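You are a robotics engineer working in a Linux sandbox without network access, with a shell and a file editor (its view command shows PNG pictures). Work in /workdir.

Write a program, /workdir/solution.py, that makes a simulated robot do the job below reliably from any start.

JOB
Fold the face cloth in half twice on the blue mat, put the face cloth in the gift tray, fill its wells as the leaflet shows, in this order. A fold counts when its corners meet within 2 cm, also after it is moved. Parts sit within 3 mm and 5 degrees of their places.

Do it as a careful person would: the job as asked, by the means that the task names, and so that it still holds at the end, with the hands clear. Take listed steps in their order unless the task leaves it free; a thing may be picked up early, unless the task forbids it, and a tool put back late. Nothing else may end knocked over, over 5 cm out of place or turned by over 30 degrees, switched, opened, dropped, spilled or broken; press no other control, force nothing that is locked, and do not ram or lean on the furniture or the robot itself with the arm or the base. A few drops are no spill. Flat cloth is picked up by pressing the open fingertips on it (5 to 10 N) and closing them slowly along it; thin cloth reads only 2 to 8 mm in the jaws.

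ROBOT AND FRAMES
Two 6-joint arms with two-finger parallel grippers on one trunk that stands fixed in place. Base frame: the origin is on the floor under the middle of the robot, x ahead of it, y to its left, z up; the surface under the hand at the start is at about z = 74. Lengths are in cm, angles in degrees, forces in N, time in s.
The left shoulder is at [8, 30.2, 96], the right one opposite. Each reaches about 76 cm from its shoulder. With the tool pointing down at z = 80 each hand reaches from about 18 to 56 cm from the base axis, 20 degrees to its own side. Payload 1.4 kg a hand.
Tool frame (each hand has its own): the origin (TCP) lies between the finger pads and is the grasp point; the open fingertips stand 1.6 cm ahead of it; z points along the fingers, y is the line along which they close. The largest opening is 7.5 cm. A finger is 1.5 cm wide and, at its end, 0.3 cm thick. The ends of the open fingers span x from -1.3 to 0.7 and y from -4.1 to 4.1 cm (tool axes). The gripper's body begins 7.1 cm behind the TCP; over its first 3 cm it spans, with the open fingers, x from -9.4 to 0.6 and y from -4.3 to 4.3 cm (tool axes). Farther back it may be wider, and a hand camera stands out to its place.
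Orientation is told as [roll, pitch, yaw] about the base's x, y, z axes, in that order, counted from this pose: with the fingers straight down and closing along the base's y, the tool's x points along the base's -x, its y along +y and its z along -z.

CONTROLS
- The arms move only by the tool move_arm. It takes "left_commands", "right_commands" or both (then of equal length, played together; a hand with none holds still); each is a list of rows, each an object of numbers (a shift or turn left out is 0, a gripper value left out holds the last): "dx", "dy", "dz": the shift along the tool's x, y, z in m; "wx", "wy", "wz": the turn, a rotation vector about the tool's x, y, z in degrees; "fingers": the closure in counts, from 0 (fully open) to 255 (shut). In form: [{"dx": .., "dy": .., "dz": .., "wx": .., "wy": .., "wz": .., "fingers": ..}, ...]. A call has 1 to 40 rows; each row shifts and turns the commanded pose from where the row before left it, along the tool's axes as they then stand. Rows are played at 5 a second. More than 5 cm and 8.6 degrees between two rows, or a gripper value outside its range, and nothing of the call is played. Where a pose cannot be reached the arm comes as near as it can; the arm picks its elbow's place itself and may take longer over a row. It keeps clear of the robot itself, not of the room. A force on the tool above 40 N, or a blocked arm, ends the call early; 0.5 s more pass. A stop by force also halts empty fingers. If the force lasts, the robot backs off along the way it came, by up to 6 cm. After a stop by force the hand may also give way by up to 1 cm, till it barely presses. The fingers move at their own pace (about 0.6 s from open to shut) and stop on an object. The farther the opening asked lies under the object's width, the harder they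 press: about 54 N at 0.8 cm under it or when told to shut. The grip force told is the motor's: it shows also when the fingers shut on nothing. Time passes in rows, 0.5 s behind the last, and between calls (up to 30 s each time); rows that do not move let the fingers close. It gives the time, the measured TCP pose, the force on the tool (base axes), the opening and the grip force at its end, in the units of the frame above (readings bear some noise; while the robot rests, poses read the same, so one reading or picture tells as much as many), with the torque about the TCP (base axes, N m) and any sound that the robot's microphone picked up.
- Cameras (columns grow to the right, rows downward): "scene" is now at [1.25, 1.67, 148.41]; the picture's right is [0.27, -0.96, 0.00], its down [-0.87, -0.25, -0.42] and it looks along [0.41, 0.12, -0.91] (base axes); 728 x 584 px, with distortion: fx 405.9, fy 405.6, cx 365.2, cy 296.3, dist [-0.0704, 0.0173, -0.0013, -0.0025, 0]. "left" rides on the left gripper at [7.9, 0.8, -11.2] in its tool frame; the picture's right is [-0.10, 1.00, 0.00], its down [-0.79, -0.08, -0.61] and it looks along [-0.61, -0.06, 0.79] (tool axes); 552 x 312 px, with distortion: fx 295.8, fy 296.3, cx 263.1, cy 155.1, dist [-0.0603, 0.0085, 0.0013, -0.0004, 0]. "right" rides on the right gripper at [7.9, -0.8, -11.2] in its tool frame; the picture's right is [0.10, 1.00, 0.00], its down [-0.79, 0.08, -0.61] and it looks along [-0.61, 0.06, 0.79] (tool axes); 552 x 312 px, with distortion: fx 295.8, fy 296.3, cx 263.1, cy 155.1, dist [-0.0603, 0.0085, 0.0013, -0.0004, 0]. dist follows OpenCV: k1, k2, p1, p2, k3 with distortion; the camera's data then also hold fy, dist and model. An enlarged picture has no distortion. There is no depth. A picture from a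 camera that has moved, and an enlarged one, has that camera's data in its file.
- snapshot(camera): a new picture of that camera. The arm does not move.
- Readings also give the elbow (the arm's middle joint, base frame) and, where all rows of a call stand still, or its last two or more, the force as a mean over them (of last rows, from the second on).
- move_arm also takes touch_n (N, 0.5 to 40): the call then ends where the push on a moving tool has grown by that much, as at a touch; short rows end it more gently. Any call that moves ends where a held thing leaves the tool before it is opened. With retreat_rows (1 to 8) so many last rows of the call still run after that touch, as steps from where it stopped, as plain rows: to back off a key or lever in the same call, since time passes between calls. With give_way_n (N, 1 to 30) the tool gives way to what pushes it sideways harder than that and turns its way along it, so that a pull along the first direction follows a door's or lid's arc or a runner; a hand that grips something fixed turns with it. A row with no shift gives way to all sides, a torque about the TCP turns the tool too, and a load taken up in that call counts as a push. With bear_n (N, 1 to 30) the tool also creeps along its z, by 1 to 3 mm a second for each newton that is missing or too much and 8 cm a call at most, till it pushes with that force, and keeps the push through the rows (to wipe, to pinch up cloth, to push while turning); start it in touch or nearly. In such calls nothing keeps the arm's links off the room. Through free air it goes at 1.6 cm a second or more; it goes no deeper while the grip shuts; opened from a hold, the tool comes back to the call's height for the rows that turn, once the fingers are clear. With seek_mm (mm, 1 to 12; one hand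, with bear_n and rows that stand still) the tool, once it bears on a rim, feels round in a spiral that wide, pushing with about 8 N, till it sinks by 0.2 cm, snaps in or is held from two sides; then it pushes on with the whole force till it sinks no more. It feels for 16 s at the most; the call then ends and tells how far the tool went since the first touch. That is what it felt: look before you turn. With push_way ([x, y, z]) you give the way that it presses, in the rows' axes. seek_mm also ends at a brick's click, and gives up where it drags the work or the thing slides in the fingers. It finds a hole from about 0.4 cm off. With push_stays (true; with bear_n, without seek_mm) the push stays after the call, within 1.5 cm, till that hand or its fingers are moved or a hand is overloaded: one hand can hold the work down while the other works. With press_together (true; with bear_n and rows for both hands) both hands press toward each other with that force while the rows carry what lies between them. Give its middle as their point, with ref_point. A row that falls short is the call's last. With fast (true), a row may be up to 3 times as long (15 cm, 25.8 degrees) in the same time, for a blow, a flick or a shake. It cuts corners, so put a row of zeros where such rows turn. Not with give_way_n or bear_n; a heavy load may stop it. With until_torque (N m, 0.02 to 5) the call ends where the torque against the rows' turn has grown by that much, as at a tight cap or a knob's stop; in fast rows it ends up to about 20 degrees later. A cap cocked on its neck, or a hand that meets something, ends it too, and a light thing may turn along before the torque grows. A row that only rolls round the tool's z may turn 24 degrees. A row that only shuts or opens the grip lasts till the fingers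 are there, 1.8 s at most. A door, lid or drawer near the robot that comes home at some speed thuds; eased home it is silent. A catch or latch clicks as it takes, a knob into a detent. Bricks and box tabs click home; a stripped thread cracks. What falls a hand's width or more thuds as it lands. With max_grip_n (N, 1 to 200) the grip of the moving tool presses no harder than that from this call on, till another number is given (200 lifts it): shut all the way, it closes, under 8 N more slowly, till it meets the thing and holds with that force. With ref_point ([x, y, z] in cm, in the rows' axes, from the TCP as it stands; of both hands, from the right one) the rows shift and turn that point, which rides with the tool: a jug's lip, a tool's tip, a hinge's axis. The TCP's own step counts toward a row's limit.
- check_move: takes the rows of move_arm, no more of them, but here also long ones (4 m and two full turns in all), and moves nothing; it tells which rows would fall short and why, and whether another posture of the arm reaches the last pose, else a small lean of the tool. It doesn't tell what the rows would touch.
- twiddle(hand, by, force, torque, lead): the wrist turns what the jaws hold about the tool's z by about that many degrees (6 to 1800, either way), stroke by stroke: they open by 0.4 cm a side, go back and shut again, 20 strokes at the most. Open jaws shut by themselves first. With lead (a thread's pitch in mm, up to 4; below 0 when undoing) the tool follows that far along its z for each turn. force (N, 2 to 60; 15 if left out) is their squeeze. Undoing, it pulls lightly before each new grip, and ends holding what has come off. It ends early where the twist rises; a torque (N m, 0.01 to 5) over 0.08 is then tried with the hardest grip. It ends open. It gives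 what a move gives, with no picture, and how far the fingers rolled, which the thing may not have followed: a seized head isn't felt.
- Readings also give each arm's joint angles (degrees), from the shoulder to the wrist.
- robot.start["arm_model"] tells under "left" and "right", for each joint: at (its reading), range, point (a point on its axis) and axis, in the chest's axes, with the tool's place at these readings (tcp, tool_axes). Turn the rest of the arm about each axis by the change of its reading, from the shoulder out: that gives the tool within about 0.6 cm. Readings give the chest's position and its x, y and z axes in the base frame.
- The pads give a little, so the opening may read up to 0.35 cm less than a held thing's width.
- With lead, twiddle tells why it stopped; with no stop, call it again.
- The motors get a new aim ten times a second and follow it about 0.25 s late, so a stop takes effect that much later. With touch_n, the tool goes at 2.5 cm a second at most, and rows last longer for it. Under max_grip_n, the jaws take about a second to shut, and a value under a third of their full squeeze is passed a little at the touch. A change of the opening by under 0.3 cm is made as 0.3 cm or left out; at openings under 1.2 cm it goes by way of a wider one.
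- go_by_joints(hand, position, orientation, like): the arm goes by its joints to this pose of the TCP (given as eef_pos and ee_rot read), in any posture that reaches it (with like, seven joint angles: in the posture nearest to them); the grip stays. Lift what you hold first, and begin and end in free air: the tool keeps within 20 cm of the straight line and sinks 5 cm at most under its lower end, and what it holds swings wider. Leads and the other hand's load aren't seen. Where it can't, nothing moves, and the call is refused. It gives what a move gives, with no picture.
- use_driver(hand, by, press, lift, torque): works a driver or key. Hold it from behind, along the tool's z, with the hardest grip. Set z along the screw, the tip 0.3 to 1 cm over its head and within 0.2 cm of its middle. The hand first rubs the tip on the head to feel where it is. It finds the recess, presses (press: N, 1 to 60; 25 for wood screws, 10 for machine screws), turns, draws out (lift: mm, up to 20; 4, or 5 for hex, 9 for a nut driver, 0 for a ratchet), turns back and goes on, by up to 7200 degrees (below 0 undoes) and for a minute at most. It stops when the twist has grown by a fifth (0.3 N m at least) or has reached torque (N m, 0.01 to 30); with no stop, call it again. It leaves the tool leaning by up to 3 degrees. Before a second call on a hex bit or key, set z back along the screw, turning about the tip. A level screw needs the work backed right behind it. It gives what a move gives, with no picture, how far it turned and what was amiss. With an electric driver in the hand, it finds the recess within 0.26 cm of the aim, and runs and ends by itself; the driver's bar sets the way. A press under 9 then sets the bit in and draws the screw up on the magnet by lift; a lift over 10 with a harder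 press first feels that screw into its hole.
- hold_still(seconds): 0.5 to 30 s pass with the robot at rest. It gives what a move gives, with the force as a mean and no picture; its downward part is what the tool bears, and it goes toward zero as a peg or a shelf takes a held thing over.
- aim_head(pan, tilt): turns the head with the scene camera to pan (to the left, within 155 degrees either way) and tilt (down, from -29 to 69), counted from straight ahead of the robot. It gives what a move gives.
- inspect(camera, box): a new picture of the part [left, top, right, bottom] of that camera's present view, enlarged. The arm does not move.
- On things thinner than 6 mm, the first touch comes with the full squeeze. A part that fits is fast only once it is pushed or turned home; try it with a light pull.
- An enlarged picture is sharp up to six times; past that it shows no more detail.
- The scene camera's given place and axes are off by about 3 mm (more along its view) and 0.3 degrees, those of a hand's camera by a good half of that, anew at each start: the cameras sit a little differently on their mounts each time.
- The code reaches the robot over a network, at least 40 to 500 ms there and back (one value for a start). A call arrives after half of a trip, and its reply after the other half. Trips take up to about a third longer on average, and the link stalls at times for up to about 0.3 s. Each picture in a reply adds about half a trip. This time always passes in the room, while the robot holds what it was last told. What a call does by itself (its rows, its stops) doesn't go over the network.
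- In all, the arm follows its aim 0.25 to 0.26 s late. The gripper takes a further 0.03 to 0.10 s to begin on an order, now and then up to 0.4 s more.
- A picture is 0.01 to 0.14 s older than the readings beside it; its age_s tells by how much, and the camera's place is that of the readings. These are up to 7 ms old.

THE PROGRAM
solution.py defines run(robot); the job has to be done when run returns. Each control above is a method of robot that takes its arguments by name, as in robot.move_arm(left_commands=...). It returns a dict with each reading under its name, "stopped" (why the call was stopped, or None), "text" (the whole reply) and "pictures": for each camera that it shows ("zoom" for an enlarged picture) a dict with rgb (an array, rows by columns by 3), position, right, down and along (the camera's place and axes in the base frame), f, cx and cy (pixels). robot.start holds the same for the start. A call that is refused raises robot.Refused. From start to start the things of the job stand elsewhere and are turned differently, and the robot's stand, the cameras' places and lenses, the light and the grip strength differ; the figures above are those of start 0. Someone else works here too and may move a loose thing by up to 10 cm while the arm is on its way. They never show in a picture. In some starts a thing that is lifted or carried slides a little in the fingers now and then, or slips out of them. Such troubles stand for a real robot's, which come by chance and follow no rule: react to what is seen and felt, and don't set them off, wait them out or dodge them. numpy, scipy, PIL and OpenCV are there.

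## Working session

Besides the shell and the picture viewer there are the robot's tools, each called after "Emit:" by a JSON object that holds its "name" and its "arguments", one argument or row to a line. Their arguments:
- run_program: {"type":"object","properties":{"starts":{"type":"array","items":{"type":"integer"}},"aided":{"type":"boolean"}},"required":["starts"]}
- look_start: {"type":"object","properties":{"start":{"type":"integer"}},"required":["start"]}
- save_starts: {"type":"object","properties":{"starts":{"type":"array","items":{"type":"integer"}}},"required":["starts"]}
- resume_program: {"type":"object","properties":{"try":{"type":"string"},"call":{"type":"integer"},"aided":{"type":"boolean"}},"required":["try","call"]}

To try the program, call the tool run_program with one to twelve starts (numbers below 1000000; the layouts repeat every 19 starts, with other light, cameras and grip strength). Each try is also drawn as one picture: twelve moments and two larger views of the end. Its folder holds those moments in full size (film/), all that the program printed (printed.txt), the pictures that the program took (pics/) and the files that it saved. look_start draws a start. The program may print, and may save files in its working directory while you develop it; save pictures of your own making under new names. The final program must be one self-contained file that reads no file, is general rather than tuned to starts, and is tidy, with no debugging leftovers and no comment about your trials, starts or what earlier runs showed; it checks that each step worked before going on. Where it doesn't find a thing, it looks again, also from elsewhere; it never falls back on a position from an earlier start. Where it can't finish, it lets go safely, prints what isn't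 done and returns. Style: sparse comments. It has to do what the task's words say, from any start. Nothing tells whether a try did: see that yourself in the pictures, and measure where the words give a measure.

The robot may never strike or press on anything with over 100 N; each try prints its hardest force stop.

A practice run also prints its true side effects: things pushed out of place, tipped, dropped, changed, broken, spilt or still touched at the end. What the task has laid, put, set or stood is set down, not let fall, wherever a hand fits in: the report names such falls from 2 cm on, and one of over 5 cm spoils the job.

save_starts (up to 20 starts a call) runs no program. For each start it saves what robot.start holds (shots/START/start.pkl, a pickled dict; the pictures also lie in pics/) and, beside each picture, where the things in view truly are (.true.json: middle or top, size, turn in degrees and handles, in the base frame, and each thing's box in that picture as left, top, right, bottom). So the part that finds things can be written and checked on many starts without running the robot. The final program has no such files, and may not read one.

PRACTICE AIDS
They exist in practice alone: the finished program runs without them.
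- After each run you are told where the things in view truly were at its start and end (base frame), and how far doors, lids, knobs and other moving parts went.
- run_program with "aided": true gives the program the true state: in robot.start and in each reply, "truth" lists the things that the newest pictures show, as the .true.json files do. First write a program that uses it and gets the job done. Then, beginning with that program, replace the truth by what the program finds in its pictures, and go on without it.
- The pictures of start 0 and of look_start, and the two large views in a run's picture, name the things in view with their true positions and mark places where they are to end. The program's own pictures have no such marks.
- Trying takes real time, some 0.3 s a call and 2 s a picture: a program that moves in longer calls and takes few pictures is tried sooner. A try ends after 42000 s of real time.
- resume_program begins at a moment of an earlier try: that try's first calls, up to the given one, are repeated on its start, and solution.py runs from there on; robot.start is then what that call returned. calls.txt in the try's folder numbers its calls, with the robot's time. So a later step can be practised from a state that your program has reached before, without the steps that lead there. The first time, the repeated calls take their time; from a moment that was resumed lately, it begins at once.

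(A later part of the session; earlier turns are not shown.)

```bash
cd /workdir; cat src/i_worker.py src/c_motion.py
```

```text
class Worker(Body):
    """The robot at the table: what it has seen there, and its ways between the things."""
    PARKED = {'left': (102, 33, 99, 0, 0, 0), 'right': (-35, 24, 98, 0, 0, 0)}
    GAZES = ((24, 58), (50, 62), (-8, 62))

    def __init__(self, robot):
        super().__init__(robot)
        self.room = Room()
        self.gaze = self.view = self.mat = self.mat_front = self.mat_area = self.back = None
        self.tray = self.board = self.ground = None
        self.goods, self.found, self.packed, self.cloth_packed = make_goods(), {}, [], False
        self.doubts, self.trail = [], 52

    def raised(self, hand, pose, z):
        """That pose, lifted to at least z and drawn in as far as the arm needs for it."""
        polar = hand.kin.polar(*pose)
        if polar[2] >= z:
            return pose
        x = grid(np.arange(0, 12, 1.5), np.arange(0, 31, 10))
        x = x[np.argsort(x[:, 0] + x[:, 1] / 5)]
        polar[2] = z
        p, R = hand.kin.pose(polar - x[:, :1] * [0, 1, 0, 0, 0, 0] - x[:, 1:] * [0, 0, 0, 0, 0, 1])
        best = np.minimum(hand.margin(p, R), 2.5).argmax()
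        return p[best], R[best]

    def route(self, hand, p, R):
        """The way up, and the way round and down to this pose, as low as it can be."""
        hand.resync()
        load, enough, bulges = (None, 1.5, (0,)) if hand.load is None else (hand.load.points, 1.1, (0, 5, -5, 10, -10, 15, -15))
        for z, bulge in product(np.arange(MAT_Z + 3, MAT_Z + 27, 1.5 if load is None else 0.8), bulges):
            start, goal = self.raised(hand, hand.aim, z), self.raised(hand, (p, R), z)
            poses = hand.kin.arc(start, goal, 48, bulge)
            if bulge and hand.margin(*poses)[4:-4].min() < 3:
                continue
            gaps = self.room.clearance(hand, *poses, hand.opening, (), load)
            if gaps.min() > enough or gaps.min() > min(gaps[0], gaps[-1]) - 0.2 and z > MAT_Z + 12:
                break
        else:
            bulge = 0
        count = 1 + int(max(dist(start[0], goal[0]) / 6 + abs(bulge) / 2, np.linalg.norm(to_rotvec(start[1].T @ goal[1])) / 22,
                            abs(hand.kin.polar(*start)[3] - hand.kin.polar(*goal)[3]) / 22))
        onward = list(zip(*hand.kin.arc(start, goal, count, bulge))) + [(p, R)] * int(goal[0][2] > p[2] + 0.01)
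        return [start] * (start is not hand.aim), onward

    def travel(self, hand, p, R):
        up, onward = self.route(hand, p, R)
        if up:
            self.move({hand: up})
            self.settle([hand], 0.4, 1)
        self.move({hand: onward}, step=4.3 if hand.load is None else 3.1)

    def parked(self, hand):
        return dist(hand.p, hand.kin.pose(self.PARKED[hand.name])[0]) < 3

    def park(self, *hands):
        paths = {hand: sum(self.route(hand, *hand.kin.pose(self.PARKED[hand.name])), [])
                 for hand in hands or self.hands if not self.parked(hand)}
        if paths:
            length = max(map(len, paths.values()))
            self.move({hand: path + path[-1:] * (length - len(path)) for hand, path in paths.items()})

    def turn_head(self, gaze):
        if gaze != self.gaze:
            self.robot.aim_head(pan=gaze[0], tilt=gaze[1])
            self.gaze, self.view = gaze, self.snap()

    def find_mat(self):
        self.turn_head(self.GAZES[0])
        self.mat = mat_colour(self.view, cover(self.view, [at(rectangle((18, 35), (42, 20)), MAT_Z)]))
        blue = colour_shares(self.view, self.mat)['mat']
        strip = grid(np.arange(20.5, 40, 0.25), np.arange(-5, 45, 1.0), [MAT_Z]).reshape(-1, 50, 3)
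        rows = sample(blue, self.view.project(strip)).mean(1)
        self.mat_front = strip[np.argmax(rows > 0.6 * rows.max()), 0, 0]
        patches = ndi.label(ndi.binary_opening(blue > 0.5, iterations=2))[0]
        largest = patches == 1 + np.bincount(patches.ravel(), minlength=2)[1:].argmax()
        self.mat_area = outline_round(self.view.on_level(np.argwhere(largest)[::7, ::-1], MAT_Z))

    def spot_wooden(self, kind, known, hiding=()):
        """The tray or the board, where it was known to be or elsewhere in view; None if it is not made out."""
        for thing, enough in [(copy.copy(known), 0.6)] * (known is not None) + [(None, 0.5)]:
            if thing is None:
                view = self.snap()
                thing = search_wooden(view, kind, self.robot_in(view) | cover(view, hiding), known)
            view = self.zoom(self.view, thing.box(), 10)
            hidden = self.robot_in(view) | cover(view, list(hiding) + (self.contents(thing) if kind is Tray else []))
            if fit_wooden(view, thing, (10, 6, 4, 3, 2), hidden) > enough:
                return thing

    def find_wooden(self, kind, known):
        for gaze in self.GAZES:
            self.turn_head(gaze)
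            thing = self.spot_wooden(kind, known)
            if thing:
                break
        self.turn_head(self.GAZES[0])
        if not thing:
            raise Mishap('the %s is not to be seen' % kind.__name__.lower())
        return thing

    def find_tray(self):
        self.note_tray(self.find_wooden(Tray, self.tray))

    def tray_moved(self, hiding=()):
        """Looks, as far as the arms and these solids let it be seen, whether the tray is still in its place."""
        tray = self.spot_wooden(Tray, self.tray, hiding)
        if tray and dist(tray.box(), self.tray.box()).max() > 0.7:
            self.hold_still(2)
            self.note_tray(self.spot_wooden(Tray, tray, hiding) or tray)
            return True
        return False

    def note_tray(self, tray):
        self.tray = tray
        self.room.put('tray', tray.solids())
        self.room.put('cloth', self.cloth_solid(tray))
        for good in self.packed:
            self.place(seated(good, tray))
        self.back = max(59.0, tray.box()[:, 0].max() + 2)
        self.room.put('leaflet', [at(rectangle((15, 45), (self.back + 15 + step / 3, 10)), MAT_Z + step + 6) for step in range(0, 25, 6)])

    def cloth_solid(self, tray):
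        return [tray.world(grid((-14.7, 1.7), (-8.2, 8.2), (0.5, 4.0)))] * self.cloth_packed

    def contents(self, tray):
        return self.cloth_solid(tray) + [seated(good, tray).solid() for good in self.packed]

    def place(self, found):
        self.found[found.good.name] = found
        self.room.put(found.good.name, [found.solid()])

    def lose(self, good, near):
        """Forgets where a good is; the search for it begins near there."""
        self.found.pop(good.name, None)
        self.room.put(good.name, [])
        self.trail = near[1]

    def doubt(self, found):
        self.doubts.append(found)
        self.lose(found.good, found.p)

    def others(self, good):
        return [found.solid() for found in self.found.values() if found.good is not good]

    def sight(self, view, near, hiding=(), floor=0.0):
        return Sight(view, self.mat, near, self.robot_in(view) | cover(view, hiding), floor)

    def follow_goods(self):
        """Fits the loose goods anew where they were, and forgets those that have gone."""
        known = [found for found in self.found.values() if found.good not in self.packed]
        if known:
            points = np.vstack([found.solid() for found in known])
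            sight = self.sight(self.zoom(self.view, points, 12), points.mean(0))
        for before in known:
            found = refit(sight, before, self.ground, (0.3, 0.3, 3, 3, 3), (0.2, 0.15, 0.1, 0.08, 0.08))
            self.place(found)
            if found.score < max(0.7, 0.8 * before.score):
                self.lose(found.good, found.p)

    def search(self, goods, area, hiding=()):
        """The likeliest poses of these goods in that part of the table."""
        view = self.zoom(self.view, [at(area, MAT_Z), at(area, MAT_Z + 6)])
        sight = self.sight(view, at(area.mean(0), MAT_Z), self.others(None) + list(hiding))
        return [found for found in (seek_good(sight, good, self.ground, area) for good in goods) if found]

    def seek_goods(self):
        """Searches the mat, part by part, and then the tray for the goods whose places are not known."""
        def lost():
            return [good for good in self.goods if good.name not in self.found]
        strips = [(self.trail, 0.0)] + [(y, 0.1) for y in (52, 14, -22) if abs(y - self.trail) > 8]
        parts = [(rectangle((23, 26), (37, y)), [self.tray.box()], odds) for y, odds in strips] + [(self.tray.box()[:4, :2], [], 0.2)]
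        options = []
        for gaze, (area, hiding, odds) in product(self.GAZES, parts):
            if not lost():
                break
            self.turn_head(gaze)
            for found in self.search(lost(), area, hiding):
                doubts = sum(doubt.good is found.good and dist(doubt.p, found.p) < 2.5 for doubt in self.doubts)
                options.append((found.score - odds - 0.12 * doubts, found))
            enough = 1.03 if hiding else 0.8 if gaze != self.GAZES[-1] else 0.5
            for worth, found in sorted(options, key=lambda option: -option[0]):
                if worth > enough and found.good in lost():
                    self.place(found)
        self.turn_head(self.GAZES[0])

    def close_look(self, found):
        """The good's pose from an enlarged picture, whichever way up it lies."""
        sight, good = self.sight(self.zoom(self.view, found.solid(), 12), found.p), found.good
        other = seek_good(sight, good, self.ground, circle(4, found.p[:2]))
        fits = [refit(sight, one, self.ground, (0.2, 0.2, 3, 6, 6), FINE) for one in (found, other) if one]
        self.place(fits[-1] if fits[-1].score > fits[0].score + 0.04 else fits[0])
        return self.found[good.name]

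    def survey(self):
        self.find_tray()
        self.board = self.find_wooden(Board, self.board)
        self.room.put('board', [self.board.box()])
        self.ground = Ground(self.board, self.tray, self.cloth_packed)
        self.follow_goods()
        self.seek_goods()

    def fingers_in(self, view, hand):
        return cover(view, [solid @ hand.R.T + hand.p for solid in finger_solids(hand.opening)], 4)

    def robot_in(self, view):
        """A mask of the arms and their stand in a picture of the scene camera."""
        cube, solids = grid((-1, 1), (-1, 1), (-1, 1)), [STAND]
        for hand in self.hands:
            joints = hand.kin.chain(hand.p, hand.R)[1][1:5]
            solids += [np.vstack([a + 4.5 * cube, b + 4.5 * cube]) for a, b in zip(joints, joints[1:])]
            parts = finger_solids(hand.opening) + [CAMERA + 2 * cube, hand.kin.wrist + UP * 3 + 4.5 * cube]
            parts += [] if hand.load is None else [hand.load.points]
            solids += [part @ hand.R.T + hand.p for part in parts]
        return cover(view, solids, 2)

    def view_tray(self, hand):
        """Looks at the tray with the wrist turned three ways, and more if a look fails."""
        x = grid(np.arange(-180, 180, 15), np.arange(-10, 41, 10), (-20, 0, 20), (22, 26, 30, 34), (2, 8))
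        R = grip_axes(*x[:, :3].T)
        gaze = R @ unit([-0.55, 0, 0.84])
        p = self.tray.world(x[:, 4:] * [1, 0, 0]) - gaze * x[:, 3:4] - R @ CAMERA
        fit = np.nonzero((p[:, 2] > MAT_Z + 9) & (self.room.ease(hand, p, R, 7.5) > 1.9))[0]
        roll = hand.kin.chain(p[fit], R[fit])[0][:, 5]
        cost = x[fit, 3] / 8 + 3 * gaze[fit, 2] + abs(x[fit, 2]) / 60 - x[fit, 4] / 12
        for tried, wanted in enumerate((-70, 0, 70, 35, -35)):
            if len(hand.looks) >= 3 or tried - len(hand.looks) > 1 or not len(fit):
                break
            best = fit[np.argmin(cost + abs(roll - wanted) / 20)]
            self.travel(hand, p[best], R[best])
            view = self.snap(hand)
            placed = place_camera(view, self.tray, self.fingers_in(view, hand), (6.0, 2.0) if len(hand.looks) < 2 else (2.0, 0.7))
            if placed:
                hand.learn(view.shifted(placed[0]), placed[1])
        self.park(hand)

    def calibrate(self, hand):
        """Learns an arm's errors; looks taken while the tray was moved are thrown away."""
        for _ in range(3):
            before = self.tray.box()
            self.view_tray(hand)
            self.find_tray()
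            if dist(before, self.tray.box()).max() < 0.4 and len(hand.looks) > 1:
                return
            hand.forget()
        raise Mishap('the %s camera does not make out the tray' % hand.name)

    def get_ready(self):
        self.park()
        self.find_mat()
        self.survey()
        for hand in self.hands:
            self.calibrate(hand)


class Mishap(Exception):
    """A step did not work."""


def persist(step, back_off, done, most):
    """Repeats a step until the work is done, and backs off after each mishap."""
    mishap = None
    for _ in range(most):
        try:
            if mishap:
                print('Trying again, as %s.' % mishap)
                back_off()
            mishap = None
            step()
        except Mishap as raised:
            mishap = raised
        if done():
            return
    raise mishap or Mishap('the tries ran out')


class Hand:
    """One arm. Its joints read with constant errors, which are learnt from its camera's pictures of the tray."""
    # Joint offsets, turn and shift of the arm's base, turn and shift of the camera's mount.
    FAULT_SPREAD = np.array([0.6, 0.6, 0.7, 2.5, 2.5, 3.0] + [0.3] * 3 + [0.5] * 3 + [0.2] * 6)
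    PLAY = np.array([0.25] * 3 + [0.1] * 3)

    def __init__(self, name, start):
        self.name, self.side = name, 1 if name == 'left' else -1
        self.kin = Kinematics(start['arm_model'][name], np.array(start['chest position'], float))
        self.fault, self.looks, self.load = np.zeros(18), [], None
        self.read(start)
        self.resync()
        self.width = self.opening

    def forget(self):
        self.fault, self.looks = np.zeros(18), []
        self.p, self.R = self.reading
        self.resync()

    def read(self, reply):
        self.reading = np.array(reply[self.name + '_eef_pos'], float), from_rpy(reply[self.name + '_ee_rot'])
        self.opening, self.grip = float(reply[self.name + '_opening']), float(reply[self.name + '_gripper_force'])
        self.p, self.R = self.true(*self.reading, self.fault)

    def resync(self):
        self.order, self.aim = self.reading, (self.p, self.R)

    def true(self, p, R, fault):
        """Where the tool truly is when it is read at this pose."""
        _, points, axes = self.kin.chain(p, R)
        spins = [axis * offset for axis, offset in zip(axes, fault)]
        for point, spin in zip(points[::-1] + [at((40, 0), MAT_Z)], spins[::-1] + [fault[6:9]]):
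            Q = from_rotvec(spin)
            p, R = point + apply(Q, p - point), Q @ R
        return p + fault[9:12], R

    def told(self, p, R, rounds=4):
        """The pose to ask for, to get the tool truly to this one."""
        q, Q = p, R
        for _ in range(rounds):
            a, A = self.true(q, Q, self.fault)
            q, Q = q + p - a, R @ A.swapaxes(-1, -2) @ Q
        return q, Q

    def margin(self, p, R):
        return self.kin.margin(*self.told(p, R, 1))

    def camera(self, mount, reading, fault):
        p, R = self.true(*reading, fault)
        return p + R @ (mount[0] + fault[15:]), R @ from_rotvec(fault[12:15]) @ mount[1]

    def learn(self, view, covariance):
        """Takes in a picture whose camera has been put in its true place."""
        def misses(fault):
            found = [fault / self.FAULT_SPREAD]
            for view, weight in self.looks:
                p, R = self.camera(view.mount, view.reading, fault)
                found.append(weight @ np.r_[to_rotvec(R @ view.R.T), p - view.pos])
            return np.concatenate(found)
        self.looks.append((view, np.linalg.cholesky(np.linalg.inv(covariance + np.diag(self.PLAY ** 2))).T))
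        self.fault = least_squares(misses, self.fault, loss='soft_l1', f_scale=2, diff_step=1e-4, max_nfev=8).x
        self.p, self.R = self.true(*self.reading, self.fault)
        self.aim = self.true(*self.order, self.fault)

    def rows_to(self, order, count, width):
        (start, axes), rows = self.order, []
        whole = to_rotvec(axes.T @ order[1])
        for share in np.arange(1, count + 1) / count:
            p, R = self.order
            q, Q = self.kin.within_reach(start + (order[0] - start) * share, axes @ from_rotvec(whole * share))
            shift, spin = R.T @ (q - p), to_rotvec(R.T @ Q)
            shift, spin = (v * min(1, most / (np.linalg.norm(v) + 1e-9)) for v, most in ((shift, 4.95), (spin, 8.5)))
            rows.append(dict(zip(('dx', 'dy', 'dz', 'wx', 'wy', 'wz'), np.r_[(shift / 100).round(5), spin.round(2)].tolist())))
            if width != self.width:
                rows[-1]['fingers'] = counts(self.width + (width - self.width) * share)
            self.order = p + R @ shift, R @ from_rotvec(spin)
        self.width = width
        return rows


def counts(width):
    return int(round(255 * (1 - np.clip(width, 0, 7.5) / 7.5)))


class Body:
    """The robot's calls, in true poses."""

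    def __init__(self, robot):
        self.robot = robot
        self.hands = self.left, self.right = Hand('left', robot.start), Hand('right', robot.start)

    def note(self, reply):
        for hand in self.hands:
            if hand.name + '_eef_pos' in reply:
                hand.read(reply)
        return reply

    def play(self, rows, may_stop=False, **options):
        for first in range(0, max(map(len, rows.values())), 40):
            commands = {hand.name + '_commands': some[first:first + 40] for hand, some in rows.items()}
            try:
                reply = self.note(self.robot.move_arm(**commands, **options))
            except self.robot.Refused as refusal:
                reply = {'stopped': 'a move was refused: %s' % refusal}
            stop = reply['stopped'] or next((key for key in reply if 'out of reach' in key), None)
            if stop or 'bear_n' in options:
                for hand in rows:
                    hand.resync()
            if stop and not may_stop:
                raise Mishap(stop)
            if stop:
                return stop

    def move(self, paths, step=4.3, spin=7.5, **options):
        """Straight lines through {hand: [(place, axes), ...]}, the hands in step; a third entry is the opening."""
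        rows = {hand: [] for hand in paths}
        for goals in zip(*paths.values()):
            orders = [hand.told(np.asarray(goal[0], float), goal[1]) for hand, goal in zip(paths, goals)]
            count = max(max(dist(p, hand.order[0]) / step, np.linalg.norm(to_rotvec(hand.order[1].T @ R)) / spin)
                        for hand, (p, R) in zip(paths, orders))
            for hand, goal, order in zip(paths, goals, orders):
                rows[hand] += hand.rows_to(order, max(1, int(np.ceil(count))), goal[2] if len(goal) > 2 else hand.width)
                hand.aim = np.asarray(goal[0], float), goal[1]
        return self.play(rows, **options)

    def go(self, hand, p, R=None, **options):
        return self.move({hand: [(p, hand.aim[1] if R is None else R)]}, **options)

    def stay(self, hand, count, **options):
        return self.play({hand: [{'dx': 0.0}] * count}, **options)

    def hold_still(self, seconds):
        self.note(self.robot.hold_still(seconds=seconds))

    def jaws(self, hands, width, **options):
        for hand in hands:
            hand.width = width
        return self.play({hand: [{'fingers': counts(width)}] for hand in hands}, **options)

    def settle(self, hands, within=0.12, rounds=3):
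        """Makes up for what the soft joints leave the tools short of their aims."""
        aims = {hand: [hand.aim] for hand in hands}
        for _ in range(rounds):
            if all(dist(hand.p, hand.aim[0]) < within for hand in hands):
                break
            for hand in hands:
                hand.resync()
            self.move(aims)

    def snap(self, hand=None):
        camera = hand.name if hand else 'scene'
        view = View(self.note(self.robot.snapshot(camera=camera))['pictures'][camera])
        if hand:
            p, R = view.reading = hand.reading
            view.mount = R.T @ (view.pos - p), R.T @ view.R
            view.pos, view.R = hand.camera(view.mount, view.reading, hand.fault)
        return view

    def zoom(self, view, points, pad=6):
        px = view.project(np.reshape(points, (-1, 3)))
        lo = np.clip(px.min(0) - pad, 0, [view.w - 20, view.h - 20])
        hi = np.clip(px.max(0) + pad, lo + 19, [view.w - 1, view.h - 1])
        box = [int(lo[0]), int(lo[1]), int(hi[0]), int(hi[1])]
        return View(self.note(self.robot.inspect(camera='scene', box=box))['pictures']['zoom'])
```

```bash
cd /workdir
cat exp/log.py exp/glog.py exp/full.py tools/full.sh tools/t44.py tools/t45.py; ls runs | tail -20; ls data | tr '\n' ' '
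```

```text
import pickle, time, traceback
np.set_printoptions(precision=1, suppress=True, linewidth=200)
TRAYS = {0: [43.5, -9.1], 1: [34.8, -13.6], 2: [33.3, 1.6], 3: [38.1, -16.0], 4: [35.0, -18.1], 5: [38.8, -7.8], 6: [37.2, -21.2], 7: [36.2, -16.1], 8: [38.7, -21.5], 9: [35.4, -2.5], 10: [47.1, -3.0], 11: [32.5, -17.3], 12: [42.7, 0.9], 13: [35.2, -19.8], 14: [35.6, -18.7], 15: [36.8, -6.4], 16: [33.3, -14.8], 17: [33.2, -5.3], 18: [35.6, -12.1]}
ARM_MODEL = {'left': {'at': [-7.2, 15.17, 0.0, 92.04, 72.65, 90.25, -7.48], 'range': [[-148.0, 173.0], [-88.0, 118.0], [0.0, 0.0], [2.0, 175.0], [-88.0, 88.0], [2.0, 178.0], [-118.0, 118.0]], 'point': [[6.0, 30.0, -4.09], [7.98, 30.25, 0.0], [7.98, 30.25, 0.0], [14.84, 31.11, 25.48], [39.82, 34.27, 23.96], [43.76, 34.77, 16.57], [39.85, 34.29, 13.03]], 'axis': [[0.0, 0.0, -1.0], [-0.1253, 0.9921, 0.0], [0.0, 0.0, 0.0], [-0.1253, 0.9921, 0.0], [-0.1253, 0.9921, 0.0], [0.9921, 0.1253, 0.0025], [-0.0019, -0.0046, 1.0]], 'slides': [False, False, False, False, False, False, False], 'tcp': [35.47, 34.37, -0.08], 'tool_axes': [[-1.0, 0.0049, -0.0019], [0.0049, 1.0, 0.0046], [0.0019, 0.0046, -1.0]]}, 'right': {'at': [49.86, 28.6, 0.0, 73.27, 77.72, 89.64, 49.62], 'range': [[-148.0, 173.0], [-88.0, 118.0], [0.0, 0.0], [2.0, 175.0], [-88.0, 88.0], [2.0, 178.0], [-118.0, 118.0]], 'point': [[6.0, -30.0, -4.09], [7.29, -28.47, 0.0], [7.29, -28.47, 0.0], [15.43, -18.81, 23.18], [31.68, 0.46, 24.01], [34.27, 3.52, 16.64], [31.72, 0.54, 13.08]], 'axis': [[0.0, 0.0, 1.0], [-0.7645, 0.6446, 0.0], [0.0, 0.0, 0.0], [-0.7645, 0.6446, 0.0], [-0.7645, 0.6446, 0.0], [-0.6446, -0.7645, -0.0072], [-0.0001, 0.0096, -1.0]], 'slides': [False, False, False, False, False, False, False], 'tcp': [27.32, 0.64, -0.01], 'tool_axes': [[-1.0, -0.0042, 0.0001],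 [-0.0042, 0.9999, 0.0096], [-0.0001, 0.0096, -1.0]]}}
T0, STATE, LOG = time.time(), {'time': 0, 'truth': {}}, []


def log(*a):
    with open('log.txt', 'a') as f:
        print('%4.0f/%4.0f' % (STATE['time'], time.time() - T0), *a, file=f)


def remember(reply):
    STATE['time'], STATE['reply'] = reply.get('time', STATE['time']), reply
    for t in reply.get('truth', []):
        if 'centre' in t:
            STATE['truth'][t['name']] = dict(t, time=STATE['time'])


def cloth():
    t = STATE['truth'].get('face cloth')
    return '' if not t else str(t['own_corners']).replace(', ', ',') + ' o%.2f t%.1f' % (t['lies_open'], t['top_z']) + ' (old)' * (t['time'] < STATE['time'] - 1)


def mismatch():
    t = STATE['truth'].get('face cloth')
    if not t:
        return ''
    c = np.array(t['own_corners'])[:, :2]
    return ' '.join('%d%d:%.1f' % (i, j, dist(c[i], c[j])) for i, j in ((0, 3), (1, 2), (0, 1), (2, 3), (0, 2), (1, 3)) if dist(c[i], c[j]) < 12)


_note, _play = Body.note, Body.play


def note(self, reply):
    remember(reply)
    return _note(self, reply)


def play(self, rows, may_stop=False, **options):
    try:
        return _play(self, rows, may_stop, **options)
    finally:
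        r = STATE['reply']
        log('  ', '%dr' % max(map(len, rows.values())), *(k for k in options if k != 'push_way'), r['stopped'] or '',
            *('%s%s e%s Fz%.0f o%.2f' % (h.name[0], h.p, (10 * (h.p - h.aim[0])).round().astype(int), r[h.name + '_force'][2], h.opening) for h in rows),
            cloth() if STATE.get('cloth') else '')
        if r['stopped'] or any('out of reach' in k for k in r):
            log('TEXT', r['text'].replace('\n', ' | ')[:900])


Body.note, Body.play = note, play


def traced(cls, *names):
    for name in names:
        def wrapper(self, *a, _f=getattr(cls, name), _n=name, **k):
            log('>', _n)
            out = _f(self, *a, **k)
            if out is not None:
                log('<', _n, str(out).replace('\n', '')[:200])
            return out
        setattr(cls, name, wrapper)


def layout(robot):
    remember(robot.start)
    robot.start.setdefault('arm_model', ARM_MODEL)
    t = STATE['truth'].get('gift tray')
    return min(TRAYS, key=lambda n: dist(TRAYS[n], t['centre'][:2])) if t else -1


def rel(ahead):
    c = np.array(STATE['truth']['face cloth']['own_corners'])[:, :2]
    M = np.array([way(ahead), way(ahead + 90)])[:, :2]
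    pairs = [(i, j) for i in range(4) for j in range(i) if dist(c[i], c[j]) < 12]
    return ' '.join('%d-%d(%.1f %.1f)' % (i, j, *(M @ (c[i] - c[j]))) for i, j in pairs if i + j != 2 and i + j != 4) + ' max %.1f' % max([dist(c[i], c[j]) for i, j in pairs] or [99])

NAMES = dict(tin='balm tin', fizzer='bath fizzer', bottle='bath oil bottle', brush='nail brush', soap='lilac soap')
TRUE_WELL = {k: v.mean(0) for k, v in Tray.WELLS.items()}


def true_good(name):
    t, tr = STATE['truth'].get(NAMES[name]), STATE['truth'].get('gift tray')
    if not t:
        return ''
    c = np.array(t['centre'], float)
    loc = (c - tr['centre']) @ turn(UP, tr['yaw'] + 90)
    off = loc[:2] - TRUE_WELL[name]
    return '%s t%s y%s' % (c, t['tilt'], t['yaw']) + (' WELL%s' % (10 * off).round().astype(int)) * int(abs(off).max() < 3) + ' (old)' * (t['time'] < STATE['time'] - 1)


def note_good(self, what, hand, view, seen, before):
    if what == 'seat':
        seat = seated(seen.good, self.worker.tray)
        log('    seat', seen.good.name, 'in %.2f free %.2f d%s t%.0f' % (seen.score, before.score, (10 * (before.p - seat.p)).round().astype(int), tilt_of(before.R)), true_good(seen.good.name))
        hand = self.worker.left
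    else:
        log('   ', what, 'd%s r%s s%.2f' % ((10 * (seen.p - before.p) @ (hand.R if what == 'feel' else np.eye(3))).round().astype(int),
            (to_rotvec(seen.R @ before.R.T) @ hand.R).round().astype(int), seen.score), true_good(seen.good.name))
    im, g = view.rgb.copy(), seen.good
    eye = (view.pos - seen.p) @ seen.R
    a, b = (((eye - g.points) * n).sum(-1) > 0 for n in (g.one, g.other))
    for q in view.project(g.points[np.where(g.smooth, a ^ b, a | b)] @ seen.R.T + seen.p):
        cv2.circle(im, tuple(np.round(q * 8).astype(int)), 8, (255, 0, 0), -1, cv2.LINE_AA, 3)
    STATE['n'] = STATE.get('n', 0) + 1
    if what != 'well':
        cv2.imwrite('g%03d_%s_%s.png' % (STATE['n'], what, g.name), im[..., ::-1])
        pickle.dump(dict(view=view.__dict__, p=hand.p, R=hand.R, o=hand.opening, mat=self.worker.mat, name=g.name, before=(before.p, before.R),
                         seen=(seen.p, seen.R), truth=STATE['truth'], tray=self.worker.tray.pose), open('g%03d_%s.pkl' % (STATE['n'], what), 'wb'))


Packer.note = note_good
_plan = Planner.plan


def plan(self, found):
    STATE['good'] = found.good.name
    out = _plan(self, found)
    log('PLAN', found.good.name, found.p, 'tilt %.0f s%.2f' % (tilt_of(found.R), found.score), true_good(found.good.name), '->', out[0].name, 'yaw %.0f lean %d w%.1f fit %.1f' % (out[1].yaw, out[1].lean, out[1].width, self.best[1]), out[2])
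    return out


Planner.plan = plan
_print = print


def print(*a, **k):
    if not k:
        log('PRINT', *a)
    _print(*a, **k)

_cloth = cloth
cloth = lambda: true_good(STATE['good']) if STATE.get('good') else _cloth()
_pc = place_camera


def place_camera(*a):
    out = _pc(*a)
    log('    tray', out and 'x%s sd%s' % (out[0], (10 * np.sqrt(np.diag(out[1]))).round(1)))
    return out

traced(Folder, 'pinch', 'plan_drag', 'laid_corners', 'quad', 'corner_leads', 'unmoved', 'plan_spread', 'back_off')
traced(Worker, 'tray_moved')
traced(Packer, 'try_well', 'back_off')
_fw = fit_wooden


def fit_wooden(view, thing, reaches, hidden=None):
    out = _fw(view, thing, reaches, hidden)
    if reaches[0] == 10:
        log('    wood', type(thing).__name__, thing.pose, '%.2f' % out)
    return out


def dump(w, f):
    pickle.dump({'%.1f' % STATE['time']: ([h.fault.tolist() for h in w.hands], f.ahead, f.side)}, open('state.pkl', 'ab'))


def after(cls, name, then):
    def wrapper(self, *a, _f=getattr(cls, name), **k):
        STATE['good'] = a[0].name if name == 'pack' else STATE.get('good')
        out = _f(self, *a, **k)
        then(self, *a)
        return out
    setattr(cls, name, wrapper)


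def cloth_step(name):
    def then(f):
        f.worker.snap()
        dump(f.worker, f)
        if 'face cloth' in STATE['truth']:
            log('==', name, cloth(), f.side, rel(f.ahead))
    after(Folder, name, then)


for _n in ('fold_once', 'fold_twice', 'to_tray'):
    cloth_step(_n)
after(Packer, 'pack', lambda k, g: log('==', g.name, true_good(g.name)))
after(Worker, 'get_ready', lambda w: (log('== ready', *[(len(h.looks), h.fault[:6]) for h in w.hands], *['%s %.2f' % (n, f.score) for n, f in w.found.items()]), STATE.update(cloth=1)))
_sighted = Folder.sighted


def sighted(self, hold, height):
    out = _sighted(self, hold, height)
    log('    sighted', hold.hand.name, 'none' if out is hold else '%.2f' % ((out.edge - hold.edge) @ -way(hold.inward)), hold.edge, '%.0f' % hold.inward, 'lean', hold.lean)
    return out


Folder.sighted = sighted
_bear = Packer.bear


def bear(self, hand, force, rows, **k):
    g = hand.load.good
    if force == 5 and NAMES[g.name] in STATE['truth']:
        t, tr = STATE['truth'][NAMES[g.name]], STATE['truth']['gift tray']
        off = np.array(t['centre']) - tr['centre'] - turn(UP, tr['yaw'] + 90) @ at(TRUE_WELL[g.name], 0)
        log('    AIM', g.name, hand.name, 'lean', hand.load.lean, 'w', hand.load.width, (10 * off @ turn(UP, heading(-hand.R[:, 0]))).round()[:2])
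    return _bear(self, hand, force, rows, **k)


Packer.bear = bear
_run = run


def run(robot):
    log('layout', layout(robot))
    try:
        _run(robot)
    except Exception as e:
        log(traceback.format_exc())
        print(repr(e))
    robot.aim_head(pan=0, tilt=58)
    t = STATE['truth'].get('gift tray')
    if t:
        w = Body(robot)
        w.zoom(w.snap(), np.array(t['centre']) + grid((-17, 17), (-17, 17), [0]))
        log('== end', *[n + ' ' + true_good(n).split('WELL')[-1] for n in NAMES], _cloth(), rel(0))
#!/bin/bash
# whole program + logging -> solution.py
cd /workdir; cat src/*.py exp/log.py exp/glog.py exp/full.py "$@" > solution.py; python3 -m py_compile solution.py && wc -l solution.py; python3 -m pyflakes solution.py 2>/dev/null | head
"""fold 2 table in the scene camera's frame"""
import sys,re,ast,numpy as np
np.set_printoptions(precision=2,suppress=True,linewidth=200)
C=lambda l:(lambda m:np.array(ast.literal_eval(m.group(0))) if m else None)(re.search(r'\[\[[-\d.,\[\]]+\]\]',l))
N=lambda l:np.array([[float(x) for x in p.split()] for p in re.findall(r'\[([-\d. ]+)\]',l)])
H=lambda l:np.array([float(x) for x in re.search(r' [lr]\[([-\d. ]+)\] e',l)[1].split()])
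for run in sys.argv[1:]:
    L=open(f'/workdir/runs/{run}/log.txt').read().split('\n')
    try: i=[k for k,l in enumerate(L) if '== fold_once' in l][0];j=[k for k,l in enumerate(L) if '== fold_twice' in l][0]
    except IndexError: continue
    side=int(re.search(r't7\d\.\d (-?1) ',L[i]).group(1));order=[1,2,3,0] if side>0 else [0,3,2,1]
    k=max(k for k in range(i) if '< laid_corners' in L[k]);seen=N(L[k]);true=C(L[k-2])[[1,0],:2];off=(seen-true).mean(0)
    c=C(L[i])[order];e=(c[0]-c[3])[:2];e/=np.linalg.norm(e);M=np.array([np.array([-e[1],e[0]])*side,e]);o=c[0,:2]
    T=lambda p:(np.array(p)[...,:2]-o)@M.T
    S=lambda p:T(np.array(p)[...,:2]-off)
    q=S(N([l for l in L[i:j] if '< quad' in l][-1]))[::side]
    k=max(k for k in range(i,j) if 'bear_n' in L[k]);land=S(H(L[k-1]));pin=S(H(L[k]));op=float(re.search(r' o([\d.]+) ',L[k])[1]);cp=T(C(L[k])[order])
    k2=min(k for k in range(k,j) if ' o4.' in L[k]);rel=S(H(L[k2-1]));cr=T(C(L[k2-1])[order]);end=T(C(L[j])[order]);c=T(c)
    mid=lambda c,a,b:(c[a]+c[b])/2
    err=mid(end,2,3)-mid(end,0,1);sh=cp[0,1]
    ax=(q[0]+q[1]-q[2]-q[3]);ax/=np.linalg.norm(ax);k0=k-1
    print(run[4:],side,'d%.1f'%c[1,1],'land a%.1f z%.1f m%.1f'%(land[0],H(L[k-1])[2]-74,land[1]+2.18-c[3,1]),'closed +%.1f sh%.1f op%.2f'%(pin[1]-land[1]-2.18,sh,op),
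      '| da%.1f quad tilt %.1f'%(rel[0]-land[0],-27*ax[0]),'A %.1f mid a%.2f'%((end[3]-end[0])[0],err[0]),'| pred %.2f %.2f'%(rel[1]+land[1]+2.18+27.5-sh,rel[1]+pin[1]+27.5-2*sh),'e %.1f'%(end[3]-end[0])[1],'mid o%.2f'%err[1])
exec(open('/workdir/tools/t9.py').read().split("if __name__")[0])
import re,ast
C=lambda l:(lambda m:np.array(ast.literal_eval(m.group(0))) if m else None)(re.search(r'\[\[[-\d.,\[\]]+\]\]',l))
ims=[]
for r in sys.argv[2:]:
    l=[l for l in open(f'runs/{r}/log.txt') if sys.argv[1] in l][0];t=float(l.split('/')[0]);c=C(l)
    best=None
    for x,f in timed_pics(r):
        if x>t-.6 and 'zoom' in f:
            v=View(pic(f))
            if v.holds(c).all() and v.f[0]>1300: break
    im=v.rgb.copy()
    for i,q in enumerate(v.project(c)): cv2.circle(im,tuple(q.round().astype(int)),3,(255,0,0),-1);cv2.putText(im,str(i),tuple(q.round().astype(int)+4),0,.5,(0,0,0))
    cv2.putText(im,r[-2:],(5,20),0,.7,(0,0,0),2);ims.append(im)
sheet(ims,3,w=500)
027_start67
027_start68
028_start69
028_start70
028_start71
028_start72
028_start73
028_start74
028_start75
028_start76
028_start77
028_start78
028_start79
028_start80
029_start88
029_start89
029_start90
029_start91
029_start97
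029_start99
cal21.pkl cal27.pkl cal29.pkl cal31.pkl cal37.pkl cal45.pkl calfit.pkl found0.pkl found1.pkl found10.pkl found11.pkl found12.pkl found13.pkl found14.pkl found15.pkl found16.pkl found17.pkl found18.pkl found2.pkl found3.pkl found4.pkl found5.pkl found6.pkl found7.pkl found8.pkl found9.pkl r022 r023 r025 r026_57 r026_58 r026_59 r026_60 r026_61 r026_62 r027_63 r027_64 r027_65 r027_66 r027_67 r027_68 r028_69 r028_70 r028_71 r028_72 r028_73 r028_74 r028_75 r028_76 r028_77 r028_78 r028_79 r028_80 r029_88 r029_89 r029_90 r029_91 r029_97 r029_99 steps1.pkl steps3.pkl survey0.pkl survey1.pkl survey10.pkl survey11.pkl survey12.pkl survey13.pkl survey14.pkl survey15.pkl survey16.pkl survey17.pkl survey18.pkl survey2.pkl survey3.pkl survey4.pkl survey5.pkl survey6.pkl survey7.pkl survey8.pkl survey9.pkl 
```

```bash
cd /workdir; ls data/r029_90 | head -50 | tr '\n' ' '; ls runs/029* ; cat tools/lib.py
```

```text
g001_pick.pkl g002_pick.pkl g003_feel.pkl g004_pick.pkl g005_pick.pkl g006_feel.pkl g008_feel.pkl g010_seat.pkl g011_pick.pkl g012_pick.pkl g013_feel.pkl g014_pick.pkl g015_pick.pkl g016_pick.pkl g017_pick.pkl g018_feel.pkl g020_feel.pkl g022_seat.pkl g023_pick.pkl g024_pick.pkl g025_feel.pkl g027_feel.pkl g029_seat.pkl g030_pick.pkl g031_pick.pkl g032_feel.pkl g033_pick.pkl g034_pick.pkl g035_feel.pkl g037_feel.pkl g039_seat.pkl g040_pick.pkl g041_pick.pkl g042_pick.pkl g043_pick.pkl g044_pick.pkl g045_pick.pkl g046_pick.pkl g047_pick.pkl g048_pick.pkl g049_pick.pkl g050_pick.pkl g051_pick.pkl log.txt state.pkl runs/029_start88:
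calls.txt
film
film.png
g001_pick.pkl
g001_pick_tin.png
g002_pick.pkl
g002_pick_tin.png
g003_feel.pkl
g003_feel_tin.png
g005_feel.pkl
g005_feel_tin.png
g007_seat.pkl
g007_seat_tin.png
g008_pick.pkl
g008_pick_fizzer.png
g009_pick.pkl
g009_pick_fizzer.png
g010_pick.pkl
g010_pick_fizzer.png
g011_pick.pkl
g011_pick_fizzer.png
g012_feel.pkl
g012_feel_fizzer.png
g014_feel.pkl
g014_feel_fizzer.png
g016_seat.pkl
g016_seat_fizzer.png
g017_pick.pkl
g017_pick_bottle.png
g018_pick.pkl
g018_pick_bottle.png
g019_feel.pkl
g019_feel_bottle.png
g021_feel.pkl
g021_feel_bottle.png
g023_seat.pkl
g023_seat_bottle.png
g024_pick.pkl
g024_pick_brush.png
g025_pick.pkl
g025_pick_brush.png
g026_feel.pkl
g026_feel_brush.png
g028_feel.pkl
g028_feel_brush.png
g030_seat.pkl
g030_seat_brush.png
g031_pick.pkl
g031_pick_soap.png
g032_pick.pkl
g032_pick_soap.png
g033_feel.pkl
g033_feel_soap.png
g035_feel.pkl
g035_feel_soap.png
g037_seat.pkl
g037_seat_soap.png
g038_seat.pkl
g038_seat_tin.png
g039_seat.pkl
g039_seat_fizzer.png
g040_seat.pkl
g040_seat_bottle.png
g041_seat.pkl
g041_seat_brush.png
log.txt
pics
printed.txt
solution.py
state.pkl

runs/029_start89:
calls.txt
film
film.png
g001_pick.pkl
g001_pick_tin.png
g002_pick.pkl
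g002_pick_tin.png
g003_feel.pkl
g003_feel_tin.png
g004_pick.pkl
g004_pick_tin.png
g005_pick.pkl
g005_pick_tin.png
g006_feel.pkl
g006_feel_tin.png
g008_feel.pkl
g008_feel_tin.png
g010_seat.pkl
g010_seat_tin.png
g011_pick.pkl
g011_pick_fizzer.png
g012_pick.pkl
g012_pick_fizzer.png
g013_feel.pkl
g013_feel_fizzer.png
g014_pick.pkl
g014_pick_fizzer.png
g015_pick.pkl
g015_pick_fizzer.png
g016_feel.pkl
g016_feel_fizzer.png
g018_feel.pkl
g018_feel_fizzer.png
g020_seat.pkl
g020_seat_fizzer.png
g021_pick.pkl
g021_pick_bottle.png
g022_pick.pkl
g022_pick_bottle.png
g023_feel.pkl
g023_feel_bottle.png
g024_pick.pkl
g024_pick_bottle.png
g025_pick.pkl
g025_pick_bottle.png
g026_feel.pkl
g026_feel_bottle.png
g028_feel.pkl
g028_feel_bottle.png
g030_seat.pkl
g030_seat_bottle.png
g031_pick.pkl
g031_pick_brush.png
g032_pick.pkl
g032_pick_brush.png
g033_feel.pkl
g033_feel_brush.png
g034_pick.pkl
g034_pick_brush.png
g035_pick.pkl
g035_pick_brush.png
g036_feel.pkl
g036_feel_brush.png
g038_feel.pkl
g038_feel_brush.png
g040_seat.pkl
g040_seat_brush.png
g041_pick.pkl
g041_pick_soap.png
g042_pick.pkl
g042_pick_soap.png
g043_pick.pkl
g043_pick_soap.png
g044_pick.pkl
g044_pick_soap.png
g045_pick.pkl
g045_pick_soap.png
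g046_pick.pkl
g046_pick_soap.png
g047_pick.pkl
g047_pick_soap.png
g048_pick.pkl
g048_pick_soap.png
g049_pick.pkl
g049_pick_soap.png
g050_pick.pkl
g050_pick_soap.png
g051_pick.pkl
g051_pick_soap.png
g052_pick.pkl
g052_pick_soap.png
g053_pick.pkl
g053_pick_soap.png
g054_pick.pkl
g054_pick_soap.png
g055_pick.pkl
g055_pick_soap.png
log.txt
pics
printed.txt
solution.py
state.pkl

runs/029_start90:
calls.txt
film
film.png
g001_pick.pkl
g001_pick_tin.png
g002_pick.pkl
g002_pick_tin.png
g003_feel.pkl
g003_feel_tin.png
g004_pick.pkl
g004_pick_tin.png
g005_pick.pkl
g005_pick_tin.png
g006_feel.pkl
g006_feel_tin.png
g008_feel.pkl
g008_feel_tin.png
g010_seat.pkl
g010_seat_tin.png
g011_pick.pkl
g011_pick_fizzer.png
g012_pick.pkl
g012_pick_fizzer.png
g013_feel.pkl
g013_feel_fizzer.png
g014_pick.pkl
g014_pick_fizzer.png
g015_pick.pkl
g015_pick_fizzer.png
g016_pick.pkl
g016_pick_fizzer.png
g017_pick.pkl
g017_pick_fizzer.png
g018_feel.pkl
g018_feel_fizzer.png
g020_feel.pkl
g020_feel_fizzer.png
g022_seat.pkl
g022_seat_fizzer.png
g023_pick.pkl
g023_pick_bottle.png
g024_pick.pkl
g024_pick_bottle.png
g025_feel.pkl
g025_feel_bottle.png
g027_feel.pkl
g027_feel_bottle.png
g029_seat.pkl
g029_seat_bottle.png
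g030_pick.pkl
g030_pick_brush.png
g031_pick.pkl
g031_pick_brush.png
g032_feel.pkl
g032_feel_brush.png
g033_pick.pkl
g033_pick_brush.png
g034_pick.pkl
g034_pick_brush.png
g035_feel.pkl
g035_feel_brush.png
g037_feel.pkl
g037_feel_brush.png
g039_seat.pkl
g039_seat_brush.png
g040_pick.pkl
g040_pick_brush.png
g041_pick.pkl
g041_pick_brush.png
g042_pick.pkl
g042_pick_brush.png
g043_pick.pkl
g043_pick_brush.png
g044_pick.pkl
g044_pick_brush.png
g045_pick.pkl
g045_pick_brush.png
g046_pick.pkl
g046_pick_brush.png
g047_pick.pkl
g047_pick_brush.png
g048_pick.pkl
g048_pick_brush.png
g049_pick.pkl
g049_pick_brush.png
g050_pick.pkl
g050_pick_brush.png
g051_pick.pkl
g051_pick_brush.png
log.txt
pics
printed.txt
solution.py
state.pkl

runs/029_start91:
calls.txt
film
film.png
g001_pick.pkl
g001_pick_tin.png
g002_pick.pkl
g002_pick_tin.png
g003_feel.pkl
g003_feel_tin.png
g005_feel.pkl
g005_feel_tin.png
g007_seat.pkl
g007_seat_tin.png
g008_pick.pkl
g008_pick_fizzer.png
g009_pick.pkl
g009_pick_fizzer.png
g010_feel.pkl
g010_feel_fizzer.png
g012_feel.pkl
g012_feel_fizzer.png
g014_seat.pkl
g014_seat_fizzer.png
g015_pick.pkl
g015_pick_bottle.png
g016_pick.pkl
g016_pick_bottle.png
g017_feel.pkl
g017_feel_bottle.png
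g019_feel.pkl
g019_feel_bottle.png
g021_seat.pkl
g021_seat_bottle.png
g022_pick.pkl
g022_pick_brush.png
g023_pick.pkl
g023_pick_brush.png
g024_feel.pkl
g024_feel_brush.png
g026_feel.pkl
g026_feel_brush.png
g028_seat.pkl
g028_seat_brush.png
g029_pick.pkl
g029_pick_soap.png
g030_pick.pkl
g030_pick_soap.png
g031_feel.pkl
g031_feel_soap.png
g033_feel.pkl
g033_feel_soap.png
g035_seat.pkl
g035_seat_soap.png
g036_seat.pkl
g036_seat_tin.png
g037_seat.pkl
g037_seat_fizzer.png
g038_seat.pkl
g038_seat_bottle.png
g039_seat.pkl
g039_seat_brush.png
log.txt
pics
printed.txt
solution.py
state.pkl

runs/029_start97:
calls.txt
film
film.png
g001_pick.pkl
g001_pick_tin.png
g002_pick.pkl
g002_pick_tin.png
g003_feel.pkl
g003_feel_tin.png
g005_feel.pkl
g005_feel_tin.png
g007_seat.pkl
g007_seat_tin.png
g008_pick.pkl
g008_pick_fizzer.png
g009_pick.pkl
g009_pick_fizzer.png
g010_feel.pkl
g010_feel_fizzer.png
g012_feel.pkl
g012_feel_fizzer.png
g014_seat.pkl
g014_seat_fizzer.png
g015_pick.pkl
g015_pick_bottle.png
g016_pick.pkl
g016_pick_bottle.png
g017_feel.pkl
g017_feel_bottle.png
g019_feel.pkl
g019_feel_bottle.png
g021_seat.pkl
g021_seat_bottle.png
g022_pick.pkl
g022_pick_brush.png
g023_pick.pkl
g023_pick_brush.png
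g024_feel.pkl
g024_feel_brush.png
g026_feel.pkl
g026_feel_brush.png
g028_seat.pkl
g028_seat_brush.png
g029_pick.pkl
g029_pick_soap.png
g030_pick.pkl
g030_pick_soap.png
g031_feel.pkl
g031_feel_soap.png
g033_feel.pkl
g033_feel_soap.png
g035_seat.pkl
g035_seat_soap.png
g036_seat.pkl
g036_seat_tin.png
g037_seat.pkl
g037_seat_fizzer.png
g038_seat.pkl
g038_seat_bottle.png
g039_seat.pkl
g039_seat_brush.png
g040_pick.pkl
g040_pick_brush.png
g041_pick.pkl
g041_pick_brush.png
g042_feel.pkl
g042_feel_brush.png
g044_feel.pkl
g044_feel_brush.png
g046_seat.pkl
g046_seat_brush.png
g047_seat.pkl
g047_seat_tin.png
g048_seat.pkl
g048_seat_fizzer.png
g049_seat.pkl
g049_seat_bottle.png
g050_seat.pkl
g050_seat_brush.png
log.txt
pics
printed.txt
solution.py
state.pkl

runs/029_start99:
calls.txt
film
film.png
g001_pick.pkl
g001_pick_tin.png
g002_pick.pkl
g002_pick_tin.png
g003_feel.pkl
g003_feel_tin.png
g005_feel.pkl
g005_feel_tin.png
g007_seat.pkl
g007_seat_tin.png
g008_pick.pkl
g008_pick_fizzer.png
g009_pick.pkl
g009_pick_fizzer.png
g010_pick.pkl
g010_pick_fizzer.png
g011_feel.pkl
g011_feel_fizzer.png
g012_pick.pkl
g012_pick_fizzer.png
g013_pick.pkl
g013_pick_fizzer.png
g014_feel.pkl
g014_feel_fizzer.png
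g016_feel.pkl
g016_feel_fizzer.png
g018_seat.pkl
g018_seat_fizzer.png
g019_pick.pkl
g019_pick_bottle.png
g020_pick.pkl
g020_pick_bottle.png
g021_feel.pkl
g021_feel_bottle.png
g023_feel.pkl
g023_feel_bottle.png
g025_seat.pkl
g025_seat_bottle.png
g026_pick.pkl
g026_pick_brush.png
g027_pick.pkl
g027_pick_brush.png
g028_feel.pkl
g028_feel_brush.png
g029_pick.pkl
g029_pick_brush.png
g030_pick.pkl
g030_pick_brush.png
g031_feel.pkl
g031_feel_brush.png
g033_feel.pkl
g033_feel_brush.png
g035_seat.pkl
g035_seat_brush.png
g036_pick.pkl
g036_pick_soap.png
g037_pick.pkl
g037_pick_soap.png
g038_feel.pkl
g038_feel_soap.png
g040_feel.pkl
g040_feel_soap.png
g042_feel.pkl
g042_feel_soap.png
g043_pick.pkl
g043_pick_soap.png
g044_pick.pkl
g044_pick_soap.png
g045_feel.pkl
g045_feel_soap.png
g047_feel.pkl
g047_feel_soap.png
g049_seat.pkl
g049_seat_soap.png
g050_seat.pkl
g050_seat_tin.png
g051_seat.pkl
g051_seat_fizzer.png
g052_seat.pkl
g052_seat_bottle.png
g053_seat.pkl
g053_seat_brush.png
log.txt
pics
printed.txt
solution.py
state.pkl
import json,pickle,glob,os,sys
from PIL import Image
def load(*fs):
    g=sys._getframe(1).f_globals
    for f in fs: exec(compile(open('/workdir/src/'+f+'.py').read(),f,'exec'),g)
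def pic(path):
    import numpy as np
    d=json.load(open(path.replace('.png','.json'))); d['rgb']=np.array(Image.open(path).convert('RGB')); return d
def sheet(ims,cols,path='/workdir/pics/a.png',w=None):
    import numpy as np
    ims=[Image.fromarray(np.asarray(i)) if not isinstance(i,Image.Image) else i for i in ims]
    if w: ims=[i.resize((w,int(i.height*w/i.width)),Image.LANCZOS) for i in ims]
    W=max(i.width for i in ims);rows=[ims[k:k+cols] for k in range(0,len(ims),cols)]
    H=[max(i.height for i in r) for r in rows]
    S=Image.new('RGB',(W*min(cols,len(ims)),sum(H)))
    for j,r in enumerate(rows):
        for k,i in enumerate(r): S.paste(i,(W*k,sum(H[:j])))
    S.save(path)
def asview(d,V):
    v=V.__new__(V); v.__dict__.update(d); return v
def timed_pics(r):
    """[(time, path)] of the pictures that a run took"""
    calls=[x.split() for x in open(f'/workdir/runs/{r}/calls.txt') if x[0].isdigit()]
    ts=[float(x[1]) for x in calls if x[3] in('inspect','snapshot')]
    fs=[f for f in sorted(glob.glob(f'/workdir/runs/{r}/pics/*.png'),key=lambda f:int(os.path.basename(f).split('_')[0])) if not os.path.basename(f).startswith('000')]
    return list(zip(ts,fs))
```

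```bash
cd /workdir; for n in 88 89 90 91 97 99; do echo "--- $n"; sed 's#/ *[0-9]* # #' data/r029_$n/log.txt | awk '/AIM/{printf "%s", substr($0,9)} /< try_well/{print " -> " $4}' | awk '{k=$2; if(k!=p) print; else printf "      again %s\n", substr($0, index($0,"[")); p=k}' ; done | cut -c1-90
```

```text
--- 88
 AIM tin left lean 30 w 4.6 [-0. -0.] -> True
 AIM fizzer left lean 30 w 3.8 [ 0. -0.] -> True
 AIM bottle left lean 20 w 3.2 [-2.  0.] -> True
 AIM brush left lean 20 w 2.6 [1. 1.] -> True
 AIM soap left lean 30 w 2.4 [-1. -0.] -> True
--- 89
 AIM tin right lean 10 w 4.6 [-2.  0.] -> True
 AIM fizzer right lean 10 w 3.8 [0. 0.] -> True
 AIM bottle right lean 10 w 3.2 [-0.  0.] -> True
 AIM brush right lean 10 w 2.6 [ 1. -1.] -> True
--- 90
 AIM tin right lean 10 w 4.6 [-2.  1.] -> True
 AIM fizzer right lean 30 w 3.8 [-0. -1.] -> True
 AIM bottle left lean 30 w 3.2 [-1.  1.] -> True
 AIM brush right lean 10 w 2.6 [-2. -2.] -> True
--- 91
 AIM tin left lean 20 w 4.6 [-3.  0.] -> True
 AIM fizzer left lean 30 w 3.8 [-2. -0.] -> True
 AIM bottle left lean 20 w 3.2 [-0.  1.] -> True
 AIM brush left lean 20 w 2.6 [1. 1.] -> True
 AIM soap left lean 10 w 2.4 [1. 2.] -> False
      again [-1.  0.] -> True
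--- 97
 AIM tin left lean 10 w 4.6 [-2.  1.] -> True
 AIM fizzer left lean 20 w 3.8 [-1.  1.] -> True
 AIM bottle left lean 10 w 3.2 [-3.  2.] -> True
 AIM brush left lean 10 w 2.6 [-4.  1.] -> True
 AIM soap left lean 30 w 2.4 [-1.  1.] -> True
 AIM brush left lean 10 w 2.6 [-3.  1.] -> True
--- 99
 AIM tin left lean 40 w 4.6 [-0. -3.] -> True
 AIM fizzer right lean 10 w 3.8 [-0.  0.] -> True
 AIM bottle left lean 30 w 3.2 [-2.  0.] -> True
 AIM brush right lean 10 w 2.6 [0. 1.] -> True
 AIM soap left lean 30 w 2.4 [4. 2.] -> False
      again [2. 0.] -> False
      again [4. 1.] -> False
      again [4. 1.] -> False
      again [ 1. -1.] -> False
      again [ 1. -0.] -> True
```

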